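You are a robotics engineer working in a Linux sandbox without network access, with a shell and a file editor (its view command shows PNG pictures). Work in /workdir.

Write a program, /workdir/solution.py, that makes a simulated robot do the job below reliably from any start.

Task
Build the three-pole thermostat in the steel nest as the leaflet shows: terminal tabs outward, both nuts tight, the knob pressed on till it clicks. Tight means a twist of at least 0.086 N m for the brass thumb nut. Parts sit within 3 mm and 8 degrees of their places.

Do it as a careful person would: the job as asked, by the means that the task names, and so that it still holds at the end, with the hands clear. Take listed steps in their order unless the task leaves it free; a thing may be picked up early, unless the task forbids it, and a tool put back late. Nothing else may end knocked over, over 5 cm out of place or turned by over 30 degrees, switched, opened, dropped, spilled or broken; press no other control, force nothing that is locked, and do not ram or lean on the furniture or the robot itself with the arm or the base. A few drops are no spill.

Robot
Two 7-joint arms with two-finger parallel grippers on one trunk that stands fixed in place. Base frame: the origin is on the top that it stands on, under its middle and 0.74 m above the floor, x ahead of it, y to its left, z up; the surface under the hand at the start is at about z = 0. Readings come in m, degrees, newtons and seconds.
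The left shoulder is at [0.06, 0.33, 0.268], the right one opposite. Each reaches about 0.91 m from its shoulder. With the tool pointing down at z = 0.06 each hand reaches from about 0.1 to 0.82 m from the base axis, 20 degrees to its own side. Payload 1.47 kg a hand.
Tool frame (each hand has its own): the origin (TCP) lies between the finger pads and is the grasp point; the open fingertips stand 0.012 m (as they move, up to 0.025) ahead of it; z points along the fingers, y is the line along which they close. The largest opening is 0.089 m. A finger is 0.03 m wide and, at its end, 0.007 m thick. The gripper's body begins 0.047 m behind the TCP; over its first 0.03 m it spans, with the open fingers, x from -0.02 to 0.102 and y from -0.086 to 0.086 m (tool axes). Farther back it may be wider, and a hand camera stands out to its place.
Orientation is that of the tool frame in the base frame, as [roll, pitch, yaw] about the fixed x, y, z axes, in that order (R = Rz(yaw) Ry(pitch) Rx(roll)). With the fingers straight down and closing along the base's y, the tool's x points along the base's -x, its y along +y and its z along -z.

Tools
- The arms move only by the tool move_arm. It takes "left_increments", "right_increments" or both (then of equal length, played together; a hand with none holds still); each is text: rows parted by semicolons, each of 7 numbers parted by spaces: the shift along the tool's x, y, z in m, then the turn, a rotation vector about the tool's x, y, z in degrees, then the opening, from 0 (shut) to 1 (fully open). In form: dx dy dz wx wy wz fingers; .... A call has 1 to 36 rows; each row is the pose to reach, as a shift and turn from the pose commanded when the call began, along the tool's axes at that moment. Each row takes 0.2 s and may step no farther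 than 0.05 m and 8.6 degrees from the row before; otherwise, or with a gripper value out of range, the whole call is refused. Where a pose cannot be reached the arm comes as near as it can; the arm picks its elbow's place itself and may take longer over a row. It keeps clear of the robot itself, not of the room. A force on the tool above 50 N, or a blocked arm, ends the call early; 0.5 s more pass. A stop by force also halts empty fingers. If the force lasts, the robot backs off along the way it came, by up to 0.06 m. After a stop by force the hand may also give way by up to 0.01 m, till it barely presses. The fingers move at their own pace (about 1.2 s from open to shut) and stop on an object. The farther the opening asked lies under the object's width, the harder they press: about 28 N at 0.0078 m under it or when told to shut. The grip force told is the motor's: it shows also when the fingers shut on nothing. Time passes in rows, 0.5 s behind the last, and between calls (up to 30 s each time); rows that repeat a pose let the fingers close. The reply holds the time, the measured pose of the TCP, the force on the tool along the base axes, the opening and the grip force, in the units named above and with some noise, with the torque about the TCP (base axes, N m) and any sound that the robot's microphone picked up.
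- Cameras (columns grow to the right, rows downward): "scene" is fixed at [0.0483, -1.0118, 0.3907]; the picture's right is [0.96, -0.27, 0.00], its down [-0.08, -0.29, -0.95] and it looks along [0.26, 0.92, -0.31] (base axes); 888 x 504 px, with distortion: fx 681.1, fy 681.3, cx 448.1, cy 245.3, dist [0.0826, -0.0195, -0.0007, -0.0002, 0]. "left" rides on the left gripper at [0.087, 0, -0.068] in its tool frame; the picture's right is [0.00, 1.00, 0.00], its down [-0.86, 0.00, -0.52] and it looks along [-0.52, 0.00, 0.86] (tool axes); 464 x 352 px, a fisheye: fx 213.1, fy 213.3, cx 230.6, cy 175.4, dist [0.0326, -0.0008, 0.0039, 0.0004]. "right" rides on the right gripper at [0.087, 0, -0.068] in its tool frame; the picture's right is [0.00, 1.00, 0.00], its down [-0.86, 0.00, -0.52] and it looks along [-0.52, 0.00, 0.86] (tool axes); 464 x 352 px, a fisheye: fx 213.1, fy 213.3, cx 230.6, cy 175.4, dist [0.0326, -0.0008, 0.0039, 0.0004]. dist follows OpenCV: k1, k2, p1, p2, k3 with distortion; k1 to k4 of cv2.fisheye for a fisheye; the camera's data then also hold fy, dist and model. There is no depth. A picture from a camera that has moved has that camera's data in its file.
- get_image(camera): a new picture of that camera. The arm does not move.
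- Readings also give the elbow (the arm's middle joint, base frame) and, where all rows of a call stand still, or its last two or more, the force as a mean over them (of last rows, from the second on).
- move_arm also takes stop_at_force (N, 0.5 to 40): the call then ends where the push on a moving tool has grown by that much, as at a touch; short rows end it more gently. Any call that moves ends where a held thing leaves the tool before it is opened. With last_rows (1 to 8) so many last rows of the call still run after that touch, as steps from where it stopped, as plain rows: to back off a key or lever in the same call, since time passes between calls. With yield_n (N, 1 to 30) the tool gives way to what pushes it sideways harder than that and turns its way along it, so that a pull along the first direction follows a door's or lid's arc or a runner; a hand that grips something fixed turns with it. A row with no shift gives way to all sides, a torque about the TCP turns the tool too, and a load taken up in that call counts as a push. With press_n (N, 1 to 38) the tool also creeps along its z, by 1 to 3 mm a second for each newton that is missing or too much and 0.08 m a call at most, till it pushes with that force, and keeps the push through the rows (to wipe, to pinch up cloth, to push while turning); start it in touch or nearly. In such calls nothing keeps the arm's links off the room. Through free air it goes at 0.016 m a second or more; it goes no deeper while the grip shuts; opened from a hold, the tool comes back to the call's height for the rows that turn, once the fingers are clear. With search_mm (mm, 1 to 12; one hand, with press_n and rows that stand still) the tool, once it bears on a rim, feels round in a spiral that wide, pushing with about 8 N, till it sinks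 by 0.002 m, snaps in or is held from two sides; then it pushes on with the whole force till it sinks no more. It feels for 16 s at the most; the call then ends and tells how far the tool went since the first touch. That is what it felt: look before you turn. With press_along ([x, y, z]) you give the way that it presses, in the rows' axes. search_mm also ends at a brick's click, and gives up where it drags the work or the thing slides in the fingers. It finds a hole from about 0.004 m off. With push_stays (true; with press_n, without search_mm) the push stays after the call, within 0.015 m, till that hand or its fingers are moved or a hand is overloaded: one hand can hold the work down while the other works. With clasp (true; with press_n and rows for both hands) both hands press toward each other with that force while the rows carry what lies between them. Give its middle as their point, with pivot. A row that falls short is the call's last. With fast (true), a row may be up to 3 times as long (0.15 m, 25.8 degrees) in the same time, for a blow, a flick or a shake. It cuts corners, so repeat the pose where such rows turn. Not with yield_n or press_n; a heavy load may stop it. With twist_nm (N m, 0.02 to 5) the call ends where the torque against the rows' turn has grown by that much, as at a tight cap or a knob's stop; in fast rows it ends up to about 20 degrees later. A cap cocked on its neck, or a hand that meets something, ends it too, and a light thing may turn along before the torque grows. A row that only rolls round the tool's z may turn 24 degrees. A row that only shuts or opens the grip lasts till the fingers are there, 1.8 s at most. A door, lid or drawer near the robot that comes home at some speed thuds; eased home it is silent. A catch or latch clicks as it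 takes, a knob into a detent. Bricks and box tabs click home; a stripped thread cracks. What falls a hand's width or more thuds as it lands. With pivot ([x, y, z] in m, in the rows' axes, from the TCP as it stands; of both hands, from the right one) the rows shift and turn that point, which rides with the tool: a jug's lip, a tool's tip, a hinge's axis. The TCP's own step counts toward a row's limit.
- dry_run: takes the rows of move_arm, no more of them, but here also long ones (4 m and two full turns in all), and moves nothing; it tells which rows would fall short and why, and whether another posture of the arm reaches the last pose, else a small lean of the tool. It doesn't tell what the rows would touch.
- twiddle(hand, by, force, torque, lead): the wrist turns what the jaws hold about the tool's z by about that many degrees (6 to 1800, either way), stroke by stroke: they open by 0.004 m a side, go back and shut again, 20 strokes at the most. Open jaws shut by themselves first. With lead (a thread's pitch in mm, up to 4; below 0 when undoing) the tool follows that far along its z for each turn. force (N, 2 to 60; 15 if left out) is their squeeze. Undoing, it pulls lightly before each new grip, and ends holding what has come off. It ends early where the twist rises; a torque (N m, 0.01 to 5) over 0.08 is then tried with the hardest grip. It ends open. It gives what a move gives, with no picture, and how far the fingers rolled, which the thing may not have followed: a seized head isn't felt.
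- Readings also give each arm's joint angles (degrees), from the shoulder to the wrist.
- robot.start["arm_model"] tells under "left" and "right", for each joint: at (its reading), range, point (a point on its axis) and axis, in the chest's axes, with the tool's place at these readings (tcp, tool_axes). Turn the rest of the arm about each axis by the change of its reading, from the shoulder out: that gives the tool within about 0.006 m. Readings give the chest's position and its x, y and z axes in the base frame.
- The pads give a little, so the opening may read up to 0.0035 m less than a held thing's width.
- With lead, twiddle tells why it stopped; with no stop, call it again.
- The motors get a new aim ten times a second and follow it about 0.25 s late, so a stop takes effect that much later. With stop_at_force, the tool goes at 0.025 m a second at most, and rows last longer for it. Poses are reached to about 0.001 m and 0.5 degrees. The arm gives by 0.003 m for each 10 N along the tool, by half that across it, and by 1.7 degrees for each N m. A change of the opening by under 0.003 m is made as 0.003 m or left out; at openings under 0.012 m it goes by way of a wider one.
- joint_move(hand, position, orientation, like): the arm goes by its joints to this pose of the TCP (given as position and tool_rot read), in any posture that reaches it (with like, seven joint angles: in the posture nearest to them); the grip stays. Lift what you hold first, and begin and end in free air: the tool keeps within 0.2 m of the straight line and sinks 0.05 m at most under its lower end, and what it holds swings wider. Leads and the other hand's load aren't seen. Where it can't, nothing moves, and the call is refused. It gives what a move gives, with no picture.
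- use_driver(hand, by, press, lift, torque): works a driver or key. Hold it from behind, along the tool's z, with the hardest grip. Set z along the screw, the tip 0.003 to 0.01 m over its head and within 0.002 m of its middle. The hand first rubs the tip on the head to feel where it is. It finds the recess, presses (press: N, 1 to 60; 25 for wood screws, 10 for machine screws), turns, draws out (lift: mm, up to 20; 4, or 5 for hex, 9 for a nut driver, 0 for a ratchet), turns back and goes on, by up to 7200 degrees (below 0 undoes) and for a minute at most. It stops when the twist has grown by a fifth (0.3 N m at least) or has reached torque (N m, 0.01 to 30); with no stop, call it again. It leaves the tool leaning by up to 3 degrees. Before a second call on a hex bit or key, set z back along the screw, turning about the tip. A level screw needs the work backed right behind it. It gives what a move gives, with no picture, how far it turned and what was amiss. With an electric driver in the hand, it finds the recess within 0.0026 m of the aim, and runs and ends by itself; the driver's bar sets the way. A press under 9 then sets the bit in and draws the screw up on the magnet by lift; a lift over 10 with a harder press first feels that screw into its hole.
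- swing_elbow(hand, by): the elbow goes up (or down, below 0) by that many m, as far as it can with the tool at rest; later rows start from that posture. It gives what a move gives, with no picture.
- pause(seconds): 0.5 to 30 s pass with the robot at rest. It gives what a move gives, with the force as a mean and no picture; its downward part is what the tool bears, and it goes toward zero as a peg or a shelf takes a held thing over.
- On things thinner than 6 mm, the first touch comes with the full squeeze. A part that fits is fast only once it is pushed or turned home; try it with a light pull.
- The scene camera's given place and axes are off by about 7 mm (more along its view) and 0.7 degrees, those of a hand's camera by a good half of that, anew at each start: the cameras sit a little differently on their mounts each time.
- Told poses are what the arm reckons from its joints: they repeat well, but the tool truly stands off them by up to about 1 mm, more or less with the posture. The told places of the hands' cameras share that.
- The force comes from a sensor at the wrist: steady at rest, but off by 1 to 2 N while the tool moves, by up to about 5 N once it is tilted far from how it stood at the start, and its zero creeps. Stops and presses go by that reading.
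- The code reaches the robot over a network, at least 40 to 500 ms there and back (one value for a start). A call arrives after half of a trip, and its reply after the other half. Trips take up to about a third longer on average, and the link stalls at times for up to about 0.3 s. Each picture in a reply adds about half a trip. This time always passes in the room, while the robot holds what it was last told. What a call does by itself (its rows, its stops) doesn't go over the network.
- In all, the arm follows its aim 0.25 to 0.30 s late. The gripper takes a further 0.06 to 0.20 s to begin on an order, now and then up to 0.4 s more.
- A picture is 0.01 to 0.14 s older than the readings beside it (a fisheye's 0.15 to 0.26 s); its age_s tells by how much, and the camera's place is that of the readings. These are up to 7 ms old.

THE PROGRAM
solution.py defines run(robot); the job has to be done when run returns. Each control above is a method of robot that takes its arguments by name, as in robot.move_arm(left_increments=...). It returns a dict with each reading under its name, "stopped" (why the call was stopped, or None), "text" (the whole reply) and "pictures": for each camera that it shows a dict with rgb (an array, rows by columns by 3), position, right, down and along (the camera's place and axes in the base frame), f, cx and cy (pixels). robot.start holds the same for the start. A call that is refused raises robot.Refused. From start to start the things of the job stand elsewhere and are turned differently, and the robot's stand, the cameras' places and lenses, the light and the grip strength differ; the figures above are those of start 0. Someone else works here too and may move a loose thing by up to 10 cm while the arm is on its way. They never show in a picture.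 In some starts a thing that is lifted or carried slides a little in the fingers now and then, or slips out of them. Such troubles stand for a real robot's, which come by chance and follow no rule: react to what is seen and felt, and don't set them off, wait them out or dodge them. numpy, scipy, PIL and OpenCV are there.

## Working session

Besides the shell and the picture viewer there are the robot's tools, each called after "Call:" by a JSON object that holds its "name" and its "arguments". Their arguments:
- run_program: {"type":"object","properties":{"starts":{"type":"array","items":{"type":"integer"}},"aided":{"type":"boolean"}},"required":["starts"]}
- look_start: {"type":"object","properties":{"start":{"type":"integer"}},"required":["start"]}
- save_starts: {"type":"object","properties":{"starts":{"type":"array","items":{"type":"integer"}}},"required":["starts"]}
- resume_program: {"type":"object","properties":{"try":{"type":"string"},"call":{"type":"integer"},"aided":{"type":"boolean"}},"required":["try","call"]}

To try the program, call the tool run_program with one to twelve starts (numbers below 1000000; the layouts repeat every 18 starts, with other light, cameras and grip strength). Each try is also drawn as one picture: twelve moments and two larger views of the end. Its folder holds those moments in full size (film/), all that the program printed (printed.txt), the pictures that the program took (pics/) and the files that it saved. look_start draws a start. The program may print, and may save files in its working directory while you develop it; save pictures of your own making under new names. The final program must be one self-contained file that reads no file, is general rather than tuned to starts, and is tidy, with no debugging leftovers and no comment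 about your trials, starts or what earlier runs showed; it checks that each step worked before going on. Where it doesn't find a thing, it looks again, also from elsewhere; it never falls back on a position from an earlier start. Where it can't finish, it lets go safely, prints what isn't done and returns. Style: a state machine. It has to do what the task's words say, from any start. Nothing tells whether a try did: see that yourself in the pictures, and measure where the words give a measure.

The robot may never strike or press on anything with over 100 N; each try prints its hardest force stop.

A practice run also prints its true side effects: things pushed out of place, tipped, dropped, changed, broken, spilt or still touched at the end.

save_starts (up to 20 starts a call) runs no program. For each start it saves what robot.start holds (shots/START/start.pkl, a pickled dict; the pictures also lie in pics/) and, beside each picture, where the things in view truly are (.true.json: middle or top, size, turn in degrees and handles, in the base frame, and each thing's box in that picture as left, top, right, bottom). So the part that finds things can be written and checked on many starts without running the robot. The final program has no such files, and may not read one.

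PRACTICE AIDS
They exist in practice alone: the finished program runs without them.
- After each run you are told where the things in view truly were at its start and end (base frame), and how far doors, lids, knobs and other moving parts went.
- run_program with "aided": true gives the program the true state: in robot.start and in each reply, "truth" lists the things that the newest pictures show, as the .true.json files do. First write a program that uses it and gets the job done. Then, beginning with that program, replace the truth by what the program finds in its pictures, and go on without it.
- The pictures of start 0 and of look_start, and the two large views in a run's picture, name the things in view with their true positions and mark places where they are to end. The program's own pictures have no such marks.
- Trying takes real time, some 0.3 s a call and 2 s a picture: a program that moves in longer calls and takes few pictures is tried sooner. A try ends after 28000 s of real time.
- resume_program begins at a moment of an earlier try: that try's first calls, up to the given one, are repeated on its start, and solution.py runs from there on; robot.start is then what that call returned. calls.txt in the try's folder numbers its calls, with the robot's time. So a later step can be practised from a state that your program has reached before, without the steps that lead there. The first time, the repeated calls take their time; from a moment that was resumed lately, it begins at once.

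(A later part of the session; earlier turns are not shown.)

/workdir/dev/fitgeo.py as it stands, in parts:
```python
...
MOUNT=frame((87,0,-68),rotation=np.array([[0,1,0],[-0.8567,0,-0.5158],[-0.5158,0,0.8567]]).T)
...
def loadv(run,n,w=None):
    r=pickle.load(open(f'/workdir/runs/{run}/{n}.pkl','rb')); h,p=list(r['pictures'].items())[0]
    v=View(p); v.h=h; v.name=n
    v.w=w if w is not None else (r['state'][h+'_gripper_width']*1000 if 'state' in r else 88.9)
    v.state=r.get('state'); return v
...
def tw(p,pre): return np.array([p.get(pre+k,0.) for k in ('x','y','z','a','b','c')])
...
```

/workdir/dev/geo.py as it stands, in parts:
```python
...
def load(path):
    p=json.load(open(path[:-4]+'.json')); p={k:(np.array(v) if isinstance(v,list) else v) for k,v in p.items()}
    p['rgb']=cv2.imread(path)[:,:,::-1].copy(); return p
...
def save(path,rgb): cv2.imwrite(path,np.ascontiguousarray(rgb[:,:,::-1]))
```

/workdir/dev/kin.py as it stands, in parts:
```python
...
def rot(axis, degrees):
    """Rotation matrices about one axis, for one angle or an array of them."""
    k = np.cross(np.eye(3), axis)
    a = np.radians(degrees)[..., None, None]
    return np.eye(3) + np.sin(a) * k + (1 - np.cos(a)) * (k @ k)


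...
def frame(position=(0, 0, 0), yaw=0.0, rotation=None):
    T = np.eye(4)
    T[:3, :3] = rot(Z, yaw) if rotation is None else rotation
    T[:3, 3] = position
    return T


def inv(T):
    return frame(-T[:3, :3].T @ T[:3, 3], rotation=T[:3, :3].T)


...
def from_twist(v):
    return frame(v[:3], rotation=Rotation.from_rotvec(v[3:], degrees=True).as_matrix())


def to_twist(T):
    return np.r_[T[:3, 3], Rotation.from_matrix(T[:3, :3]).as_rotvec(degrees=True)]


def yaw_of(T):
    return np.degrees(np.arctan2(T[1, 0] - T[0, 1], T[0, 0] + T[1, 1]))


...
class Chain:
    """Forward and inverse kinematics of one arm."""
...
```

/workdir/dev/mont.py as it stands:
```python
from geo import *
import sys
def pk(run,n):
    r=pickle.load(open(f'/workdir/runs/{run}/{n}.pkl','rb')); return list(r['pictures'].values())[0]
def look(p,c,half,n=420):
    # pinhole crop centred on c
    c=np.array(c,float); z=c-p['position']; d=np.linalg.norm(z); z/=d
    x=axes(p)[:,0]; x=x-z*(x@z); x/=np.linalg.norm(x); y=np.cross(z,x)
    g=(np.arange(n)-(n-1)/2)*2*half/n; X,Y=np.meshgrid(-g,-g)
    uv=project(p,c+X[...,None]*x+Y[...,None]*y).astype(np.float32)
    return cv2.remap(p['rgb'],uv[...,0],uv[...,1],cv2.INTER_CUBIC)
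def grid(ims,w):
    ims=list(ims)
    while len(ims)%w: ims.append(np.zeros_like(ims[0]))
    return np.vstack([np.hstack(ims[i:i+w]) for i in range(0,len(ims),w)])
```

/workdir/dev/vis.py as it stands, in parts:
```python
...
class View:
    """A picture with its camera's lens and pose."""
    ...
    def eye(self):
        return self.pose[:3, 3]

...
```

View /tmp/a.png

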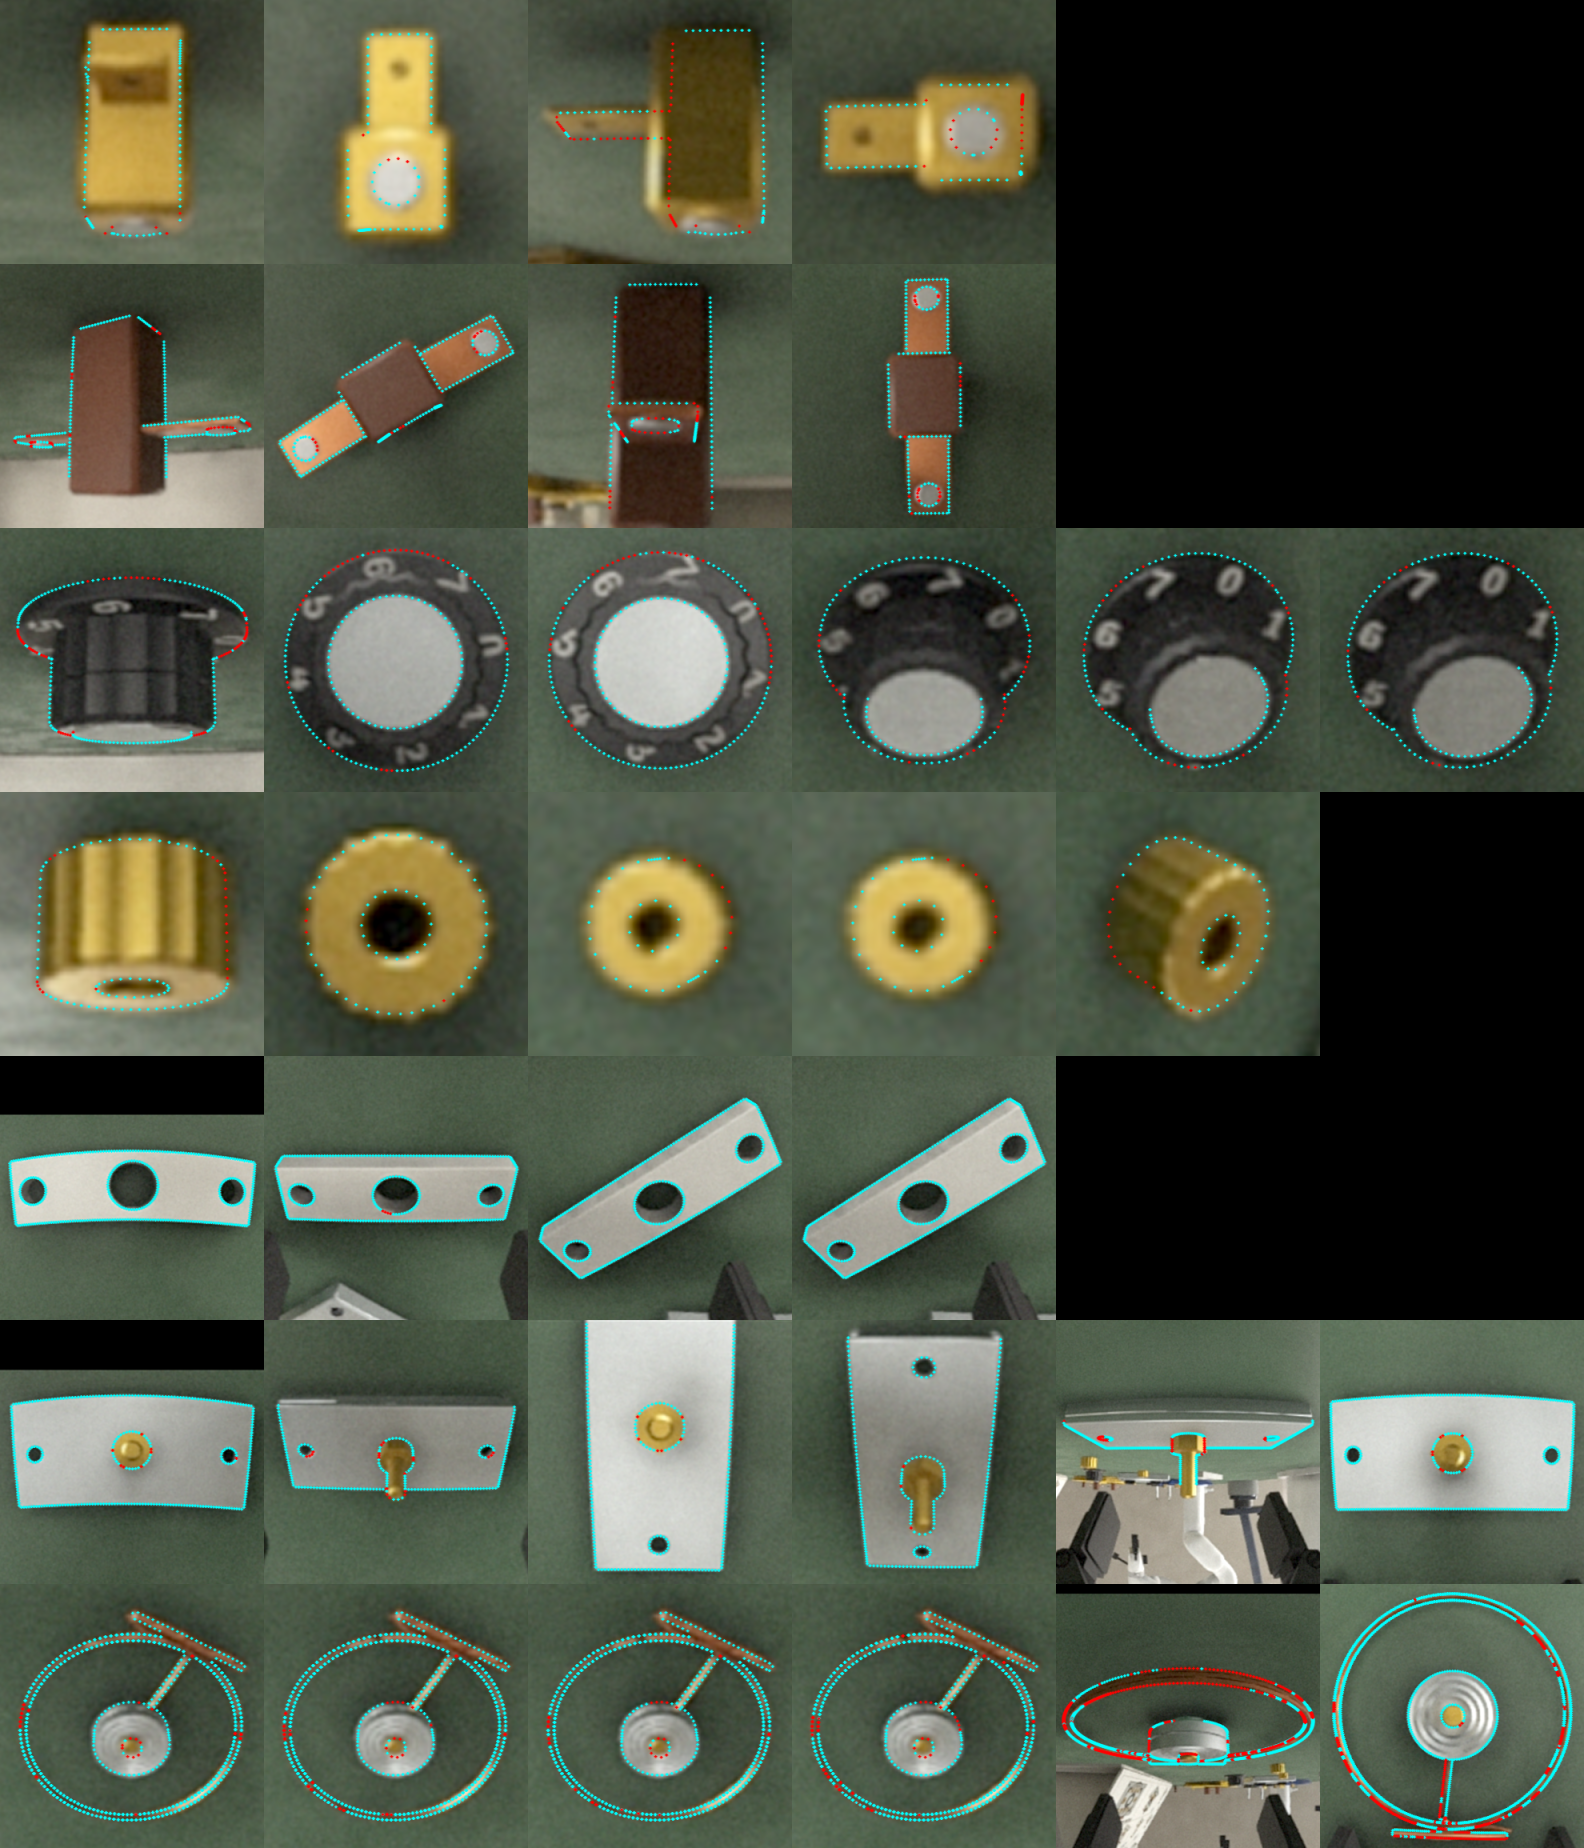

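```bash
cd /workdir/dev; cat > /tmp/m2.py <<'E'
import sys; sys.path.insert(0,'/workdir/dev')
from fitgeo import *
for n in range(18):
    s=pickle.load(open(f'/workdir/shots/{n}/start.pkl','rb')); out=[]
    for h in ('left','right'):
        T=frame(np.array(s[h+'_position'])*1000,rotation=Rotation.from_euler('xyz',s[h+'_tool_rot'],degrees=True).as_matrix())
        v=View(s['pictures'][h]); out+=[T[:3,3].round(),abs(to_twist(inv(MOUNT)@inv(T)@v.told)).max().round(2),round(v.focal[0]),round(yaw_of(T@frame(rotation=rot(X,180.))))]
    print(n,*out,s['chest position'],View(s['pictures']['scene']).eye.round(),np.array(s['arm_model']['left']['point'][0]))
print(s['arm_model']['left']['range'],s['pictures']['left']['position'],s['pictures']['left']['along'])
c=Chain(s['arm_model']['left'],np.array([0,0,268.])); print(c.points,c.axes,c.tool)
E
python /tmp/m2.py; head -30 ../runs/005_start0/printed.txt | cut -c1-260
```

```text
0 [463.  -3. 269.] 0.46 213 -180 [ 414. -426.  312.] 0.36 213 180 [-0.0, 0.0, 0.2682] [   48. -1012.   391.] [0.06 0.33 0.  ]
1 [400. 232. 268.] 0.74 213 -180 [382. -84. 332.] 0.8 213 -180 [-0.0002, 0.0001, 0.268] [ -3. 821. 330.] [0.06 0.33 0.  ]
2 [383.  82. 318.] 0.4 213 -180 [ 384. -259.  342.] 0.55 213 -180 [-0.0001, 0.0, 0.268] [ 20. 713. 672.] [0.06 0.33 0.  ]
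3 [413. 209. 309.] 0.62 213 180 [ 412. -210.  320.] 0.46 213 180 [-0.0, 0.0001, 0.2679] [1251.  306.  638.] [0.06 0.33 0.  ]
4 [386.  63. 293.] 0.7 213 -180 [ 331. -210.  358.] 0.39 213 180 [-0.0, 0.0003, 0.2679] [ 144. -706.  921.] [0.06 0.33 0.  ]
5 [422. 191. 266.] 0.51 213 180 [ 406. -222.  269.] 0.67 213 -180 [0.0002, 0.0001, 0.268] [1140. -638.  499.] [0.06 0.33 0.  ]
6 [461. -45. 228.] 0.3 213 -180 [ 428. -500.  298.] 0.41 213 -180 [0.0001, -0.0002, 0.2679] [   98. -1123.   365.] [0.06 0.33 0.  ]
7 [450. 108. 284.] 0.91 213 -180 [ 446. -296.  250.] 0.62 213 180 [-0.0001, 0.0001, 0.2679] [111. 716. 656.] [0.06 0.33 0.  ]
8 [441. 140. 273.] 0.14 213 180 [ 407. -220.  299.] 0.18 213 180 [0.0, -0.0001, 0.2682] [  51. -927.  500.] [0.06 0.33 0.  ]
9 [422. 318. 334.] 0.73 213 180 [456. -75. 260.] 0.53 213 180 [0.0001, 0.0, 0.268] [-81. 477. 906.] [0.06 0.33 0.  ]
10 [347. 181. 344.] 0.5 213 180 [ 368. -135.  356.] 0.51 213 180 [0.0, -0.0002, 0.2678] [-94.   4. 780.] [0.06 0.33 0.  ]
11 [412. 212. 252.] 0.29 213 -180 [ 443. -134.  267.] 0.53 213 180 [-0.0001, -0.0, 0.2679] [  68.   49. 1095.] [0.06 0.33 0.  ]
12 [380.  94. 316.] 0.34 213 -180 [ 349. -177.  335.] 0.33 213 -180 [0.0001, -0.0, 0.268] [164. 696. 631.] [0.06 0.33 0.  ]
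13 [468. 296. 276.] 0.3 213 180 [ 441. -141.  287.] 0.6 213 180 [0.0001, -0.0, 0.2679] [-48. 444. 974.] [0.06 0.33 0.  ]
14 [442. 139. 255.] 0.3 213 -180 [ 437. -152.  251.] 0.82 213 -180 [-0.0001, 0.0001, 0.268] [-132.  -51. 1068.] [0.06 0.33 0.  ]
15 [385.  73. 290.] 0.6 213 180 [ 374. -272.  300.] 0.69 213 -180 [0.0001, -0.0001, 0.2679] [  24. -101. 1123.] [0.06 0.33 0.  ]
16 [428. 177. 273.] 0.7 213 180 [ 361. -152.  343.] 0.26 213 -180 [-0.0, 0.0001, 0.2679] [-42. 699. 636.] [0.06 0.33 0.  ]
17 [349. 177. 357.] 0.4 213 -180 [ 420. -194.  284.] 0.17 213 180 [0.0001, 0.0001, 0.2678] [ 89. 772. 667.] [0.06 0.33 0.  ]
[[-175.0, 175.0], [-116.0, 118.0], [-175.0, 175.0], [-3.0, 181.0], [-175.0, 175.0], [-95.0, 178.0], [-175.0, 175.0]] [0.26 0.18 0.42] [ 0.52  0.   -0.86]
[[  60.    330.    268.  ]
 [  60.    330.    268.  ]
 [  60.06  329.98  560.99]
 [ 112.51  329.98  561.01]
 [  35.05  330.    903.5 ]
 [  35.05  330.    903.5 ]
 [ -41.    330.05 1000.53]] [[ 0.  0. -1.]
 [ 0.  1.  0.]
 [-0. -0. -1.]
 [ 0.  1. -0.]
 [-0. -0. -1.]
 [ 0.  1. -0.]
 [-0. -0. -1.]] [[  -1.     -0.      0.    -40.99]
 [   0.     -1.      0.    330.08]
 [   0.      0.      1.   1150.33]
 [   0.      0.      0.      1.  ]]
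jm l [330. 363. 260.] 0 err [-0.3  0.1  0.7  0.   0.1 -0.2] None F [0.0, -0.4, -0.4] w 0.0888 0.0 q [-7.0, -41.6, 0.1, 146.9, 0.1, 74.6, -6.8] t 3.6
   like [ -7.03 -41.49   0.05 146.76   0.04  74.72  -7.  ]
time: 3.6
left_position: [0.3297, 0.3629, 0.2593]
left_tool_rot: [-180.0, -0.1, 0.2]
left_wrist_force: [0.0, -0.4, -0.4]
left_wrist_torque: [0.06, 0.0, 0.0]
left_gripper_width: 0.0888
left_finger_force: 0.0
left_joint angles: [-7.0, -41.6, 0.1, 146.9, 0.1, 74.6, -6.8]
left_elbow: [-0.0941, 0.3109, 0.522]
right_position: [0.4141, -0.4261, 0.3122]
right_tool_rot: [179.9, -0.1, 180.0]
right_wrist_force: [0.1, 0.0, 0.1]
right_wrist_torque: [0.0, 0.01, 0.0]
right_gripper_width: 0.0888
right_finger_force: 0.1
right_joint angles: [-60.8, -28.3, 36.3, 124.0, 16.5, 80.0, 149.1]
right_elbow: [0.0378, -0.2262, 0.546]
chest position: [-0.0, 0.0, 0.2682]
chest axes: [[1.0, 0.0, 0.0], [0.0, 1.0, 0.0], [0.0, 0.0, 1.0]]
jm r [ 330. -363.  260.] 0 err [ 0.2  0.1 -0.2  0.   0.1 -0.1] None F [0.3, 0.2, 0.0] w 0.0888 0.1 q [-6.8, -41.5, -0.1, 146.8, -0.1, 74.7, -6.9] t 7.8
   like [ -7.04 -41.51   0.07 146.78   0.05  74.73  -7.  ]
right hand would fall short: row 8, 9, 10, 11, 12, 13 (row 8: the arm would meet the robot's body; short by 0.023 m and 6.0 degrees; no clear posture reaches the last pose from here; it does with the tool turned by [-15.0, 0.0, 0.0] degrees about the base axes
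{'stopped': None, 'text': 'right hand would fall short: row 12, 13, 14 (row 12: the arm is stretched; short by 0.029 m and 0.0 degrees; no clear posture reaches the last pose from here)', 'right hand would fall short': 'row 12, 13, 14 (row 12: the arm is stret
jm r [ 284. -151.   90.] 0 err [-0.3 -0.7  0.3 -0.3  0.2  0. ] None F [0.4, -0.1, 0.2] w 0.0888 0.1 q [38.1, -21.8, 1.0, 164.0, 0.1, 37.9, 38.9] t 11.0
   like [ 39.36 -21.97  -0.8  164.06  -0.49  37.91  39.  ]
go r [ 284. -151.   90.] 0 err [-0.2 -0.4  0.1 -0.1  0.1  0. ] None F [0.5, -0.1, 0.3] w 0.0888 0.0 q [38.1, -21.9, 0.9, 164.0, 0.2, 37.9, 38.7] t 12.6
jm r [ 314.9 -195.2   90. ] 70 err [ 0.02 -0.14  0.4  -0.    0.1   0.1 ] None F [0.0, 0.1, 0.0] w 0.0888 0.0 q [27.6, -21.5, 0.2, 163.8, 0.3, 37.7, -42.3] t 16.1
   like [ 28.11 -21.6   -0.25 163.77  -0.15  37.83 -42.  ]
```

```bash
cd /workdir/dev; cat > /tmp/m3.py <<'E'
import sys; sys.path.insert(0,'/workdir/dev')
from mont import *
def g(im): return (255*(im/255.)**0.7).astype(np.uint8)
ims=[]
for n in 'body terminal bridge capsule bracket nut knob'.split():
    ims.append(g(pk('005_start0',n+'_held')['rgb'][::-1,::-1]))
for n in ('capsule_show0','capsule_show1','capsule_show2','knob_show2','bracket_show2'):
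    ims.append(g(cv2.resize(pk('005_start0',n)['rgb'],(464,352))))
save('/tmp/a.png',grid(ims,4))
E
python /tmp/m3.py
```

```text
(no output)
```

View /tmp/a.png

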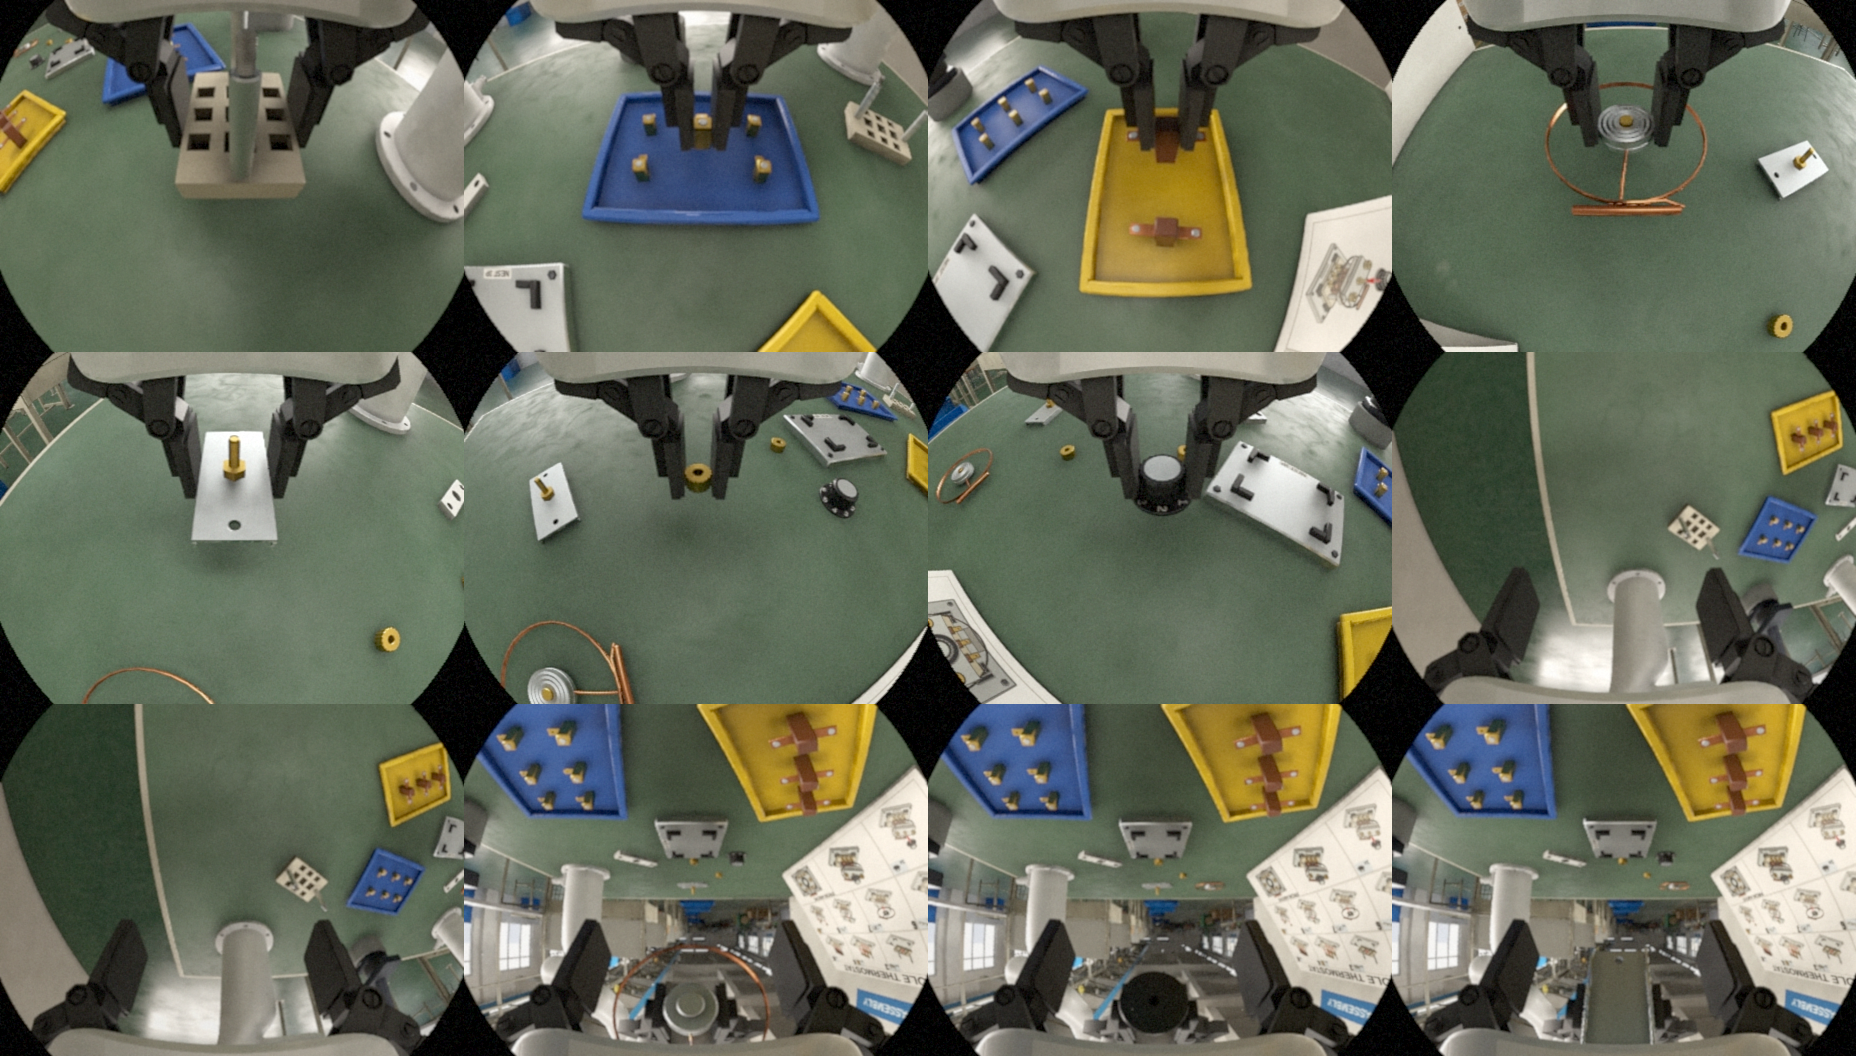

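```bash
cd /workdir/dev; cat > /tmp/m2.py <<'E'
import sys; sys.path.insert(0,'/workdir/dev')
from fitgeo import *
def tool(s,h): return frame(np.array(s[h+'_position'])*1000,rotation=Rotation.from_euler('xyz',s[h+'_tool_rot'],degrees=True).as_matrix())
for n in range(6):
    s=pickle.load(open(f'/workdir/shots/{n}/start.pkl','rb'))
    print(n,*[to_twist(inv(MOUNT)@inv(tool(s,h))@View(s['pictures'][h]).told) for h in ('left','right')])
for run,n in [('005_start0','rnest%d'%k) for k in range(6)]+[('005_start0',k) for k in ('rfing88','rfing60','rfing40','body_pre','nut_pre','nut_held')]:
    v=loadv(run,n); print(n,to_twist(inv(MOUNT)@inv(tool(v.state,v.h))@v.told), v.told[:3,3], v.state[v.h+'_position'])
print(s['pictures']['left']['position'].tolist(),s['pictures']['left']['along'].tolist())
E
python /tmp/m2.py
```

```text
0 [-0.3   0.46  0.4  -0.03 -0.04  0.03] [-0.08  0.11  0.36 -0.01 -0.06  0.  ]
1 [-0.45  0.16  0.74  0.07  0.02  0.06] [ 0.15 -0.8   0.39  0.06  0.04  0.01]
2 [-0.4  -0.14  0.03 -0.12  0.03  0.02] [ 0.4   0.14  0.55 -0.13  0.06  0.08]
3 [-0.3   0.44  0.62 -0.04  0.05  0.02] [ 0.    0.19  0.46 -0.08  0.03  0.04]
4 [-0.7   0.55  0.45 -0.03  0.02  0.01] [-0.2  -0.12  0.39 -0.03  0.    0.01]
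5 [ 0.5   0.51  0.31 -0.1   0.03  0.14] [ 0.15  0.53  0.67 -0.06 -0.01  0.11]
rnest0 [ 0.12  0.28  0.46 -0.11  0.03  0.07] [ 370.2 -150.6  157.8] [0.2838, -0.1506, 0.0899]
rnest1 [-0.1   0.44  0.44 -0.15 -0.04 -0.04] [ 344.4 -114.   157.6] [0.3147, -0.195, 0.0896]
rnest2 [ 0.03 -0.02  0.4  -0.13  0.02  0.03] [ 344.7 -187.8  158. ] [0.3146, -0.1065, 0.0902]
rnest3 [ 0.02  0.08  0.28 -0.06  0.01  0.08] [ 301.1 -177.1  157.4] [0.3674, -0.1211, 0.0896]
rnest4 [-0.37  0.69  0.36 -0.07 -0.01  0.01] [330.8 -91.8 118.2] [0.3309, -0.1779, 0.05]
rnest5 [ 0.26  0.52  0.31 -0.1  -0.01  0.04] [ 396.1 -127.4  112.9] [0.3149, -0.1569, 0.0449]
rfing88 [ 0.25  0.3   0.12 -0.09  0.    0.06] [ 427.5 -151.3  113.2] [0.3407, -0.1509, 0.0453]
rfing60 [ 0.25  0.3   0.12 -0.09  0.01  0.06] [ 427.5 -151.3  113.2] [0.3407, -0.1509, 0.0453]
rfing40 [ 0.25  0.38  0.17 -0.09  0.    0.06] [ 427.5 -151.3  113.1] [0.3408, -0.1509, 0.0452]
body_pre [ 0.31  0.53  0.38 -0.11 -0.07  0.03] [270.1 304.5 129.8] [0.2216, 0.2332, 0.0617]
nut_pre [ 0.08  0.34  0.32 -0.13 -0.01  0.09] [ 476.7 -389.6  130.7] [0.3946, -0.363, 0.0625]
nut_held [ 0.25 -0.13  0.51 -0.15  0.05  0.01] [ 476.9 -389.6  135.6] [0.3946, -0.3626, 0.0678]
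[0.3353, 0.1911, 0.3338] [0.5173, 0.0006, -0.8558]
```

```bash
cd /workdir/dev; cat > /tmp/m2.py <<'E'
import sys; sys.path.insert(0,'/workdir/dev')
from fitgeo import *
def tool(s,h): return frame(np.array(s[h+'_position'])*1000,rotation=Rotation.from_euler('xyz',s[h+'_tool_rot'],degrees=True).as_matrix())
p=pickle.load(open('cal0.pkl','rb'))
for h in 'rl':
  A=[];B=[]
  for run,n in [('005_start0',h+'nest%d'%k) for k in range(8)]+[('006_start0',h+'tilt%d'%k) for k in range(7)]:
    if '_'+n+'x' not in p: continue
    v=loadv(run,n); M=MOUNT@from_twist(np.array([0,.3,.4,-.08,0,.05])); d=(tool(v.state,v.h)@M)[:3,3]-v.told[:3,3]
    print(n,d,-tw(p,'_'+n)[:3]); A.append(d); B.append(-tw(p,'_'+n)[:3])
  A=np.array(A);B=np.array(B);A-=A.mean(0);B-=B.mean(0); print(A.std(0),B.std(0),(A*B).sum()/(A*A).sum())
E
python /tmp/m2.py
```

```text
rnest0 [0.02 0.12 0.06] [0.43 0.19 0.2 ]
rnest1 [ 0.14  0.1  -0.04] [1.01 0.16 0.3 ]
rnest2 [-0.07  0.27  0.16] [0.59 0.26 0.3 ]
rnest3 [0.2  0.14 0.01] [0.82 0.22 0.38]
rnest4 [ 0.37  0.32 -0.24] [0.9  0.14 0.23]
rnest5 [ 0.05  0.29 -0.19] [0.46 0.19 0.02]
rnest6 [-0.17  0.35  0.06] [0.5  0.11 0.11]
rnest7 [ 0.01  0.13 -0.19] [0.46 0.23 0.03]
rtilt0 [ 0.22 -0.13 -0.04] [ 0.47 -0.03  0.13]
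rtilt2 [ 0.29  0.38 -0.11] [ 0.59 -0.13 -0.25]
rtilt3 [0.1  0.25 0.14] [ 0.37 -0.21 -0.02]
rtilt4 [0.01 0.5  0.19] [0.01 0.33 0.04]
rtilt5 [0.18 0.44 0.02] [0.23 0.63 0.25]
rtilt6 [ 0.04  0.39 -0.07] [ 0.69  0.12 -0.07]
[0.14 0.16 0.13] [0.25 0.19 0.17] 0.4385835446576439
lnest0 [-0.35  0.5   0.01] [-0.54 -0.1   0.  ]
lnest1 [-0.42  0.19 -0.14] [-0.46 -0.29 -0.12]
lnest2 [-0.21  0.18 -0.24] [-0.3  -0.19 -0.02]
lnest3 [-0.28  0.41  0.01] [-0.41  0.23 -0.06]
lnest4 [-0.44  0.14  0.01] [-0.89  0.01  0.03]
lnest5 [-0.42  0.11  0.16] [-0.76 -0.22 -0.24]
lnest6 [-0.44  0.23 -0.29] [-0.37 -0.18 -0.18]
lnest7 [-0.24  0.23  0.06] [-0.39 -0.16  0.11]
ltilt0 [-0.58  0.26 -0.04] [-0.78 -0.11 -0.12]
ltilt1 [-0.33  0.2  -0.27] [-0.44 -0.23 -0.16]
ltilt2 [-0.56  0.25 -0.03] [-0.75 -0.18 -0.44]
ltilt3 [-0.42  0.39 -0.05] [-0.65 -0.37 -0.17]
ltilt4 [-0.38  0.42 -0.02] [-0.55 -0.01 -0.02]
ltilt5 [-0.28  0.24  0.42] [-0.4  -0.25  0.27]
[0.11 0.11 0.18] [0.18 0.14 0.16] 0.6081720160407478
```

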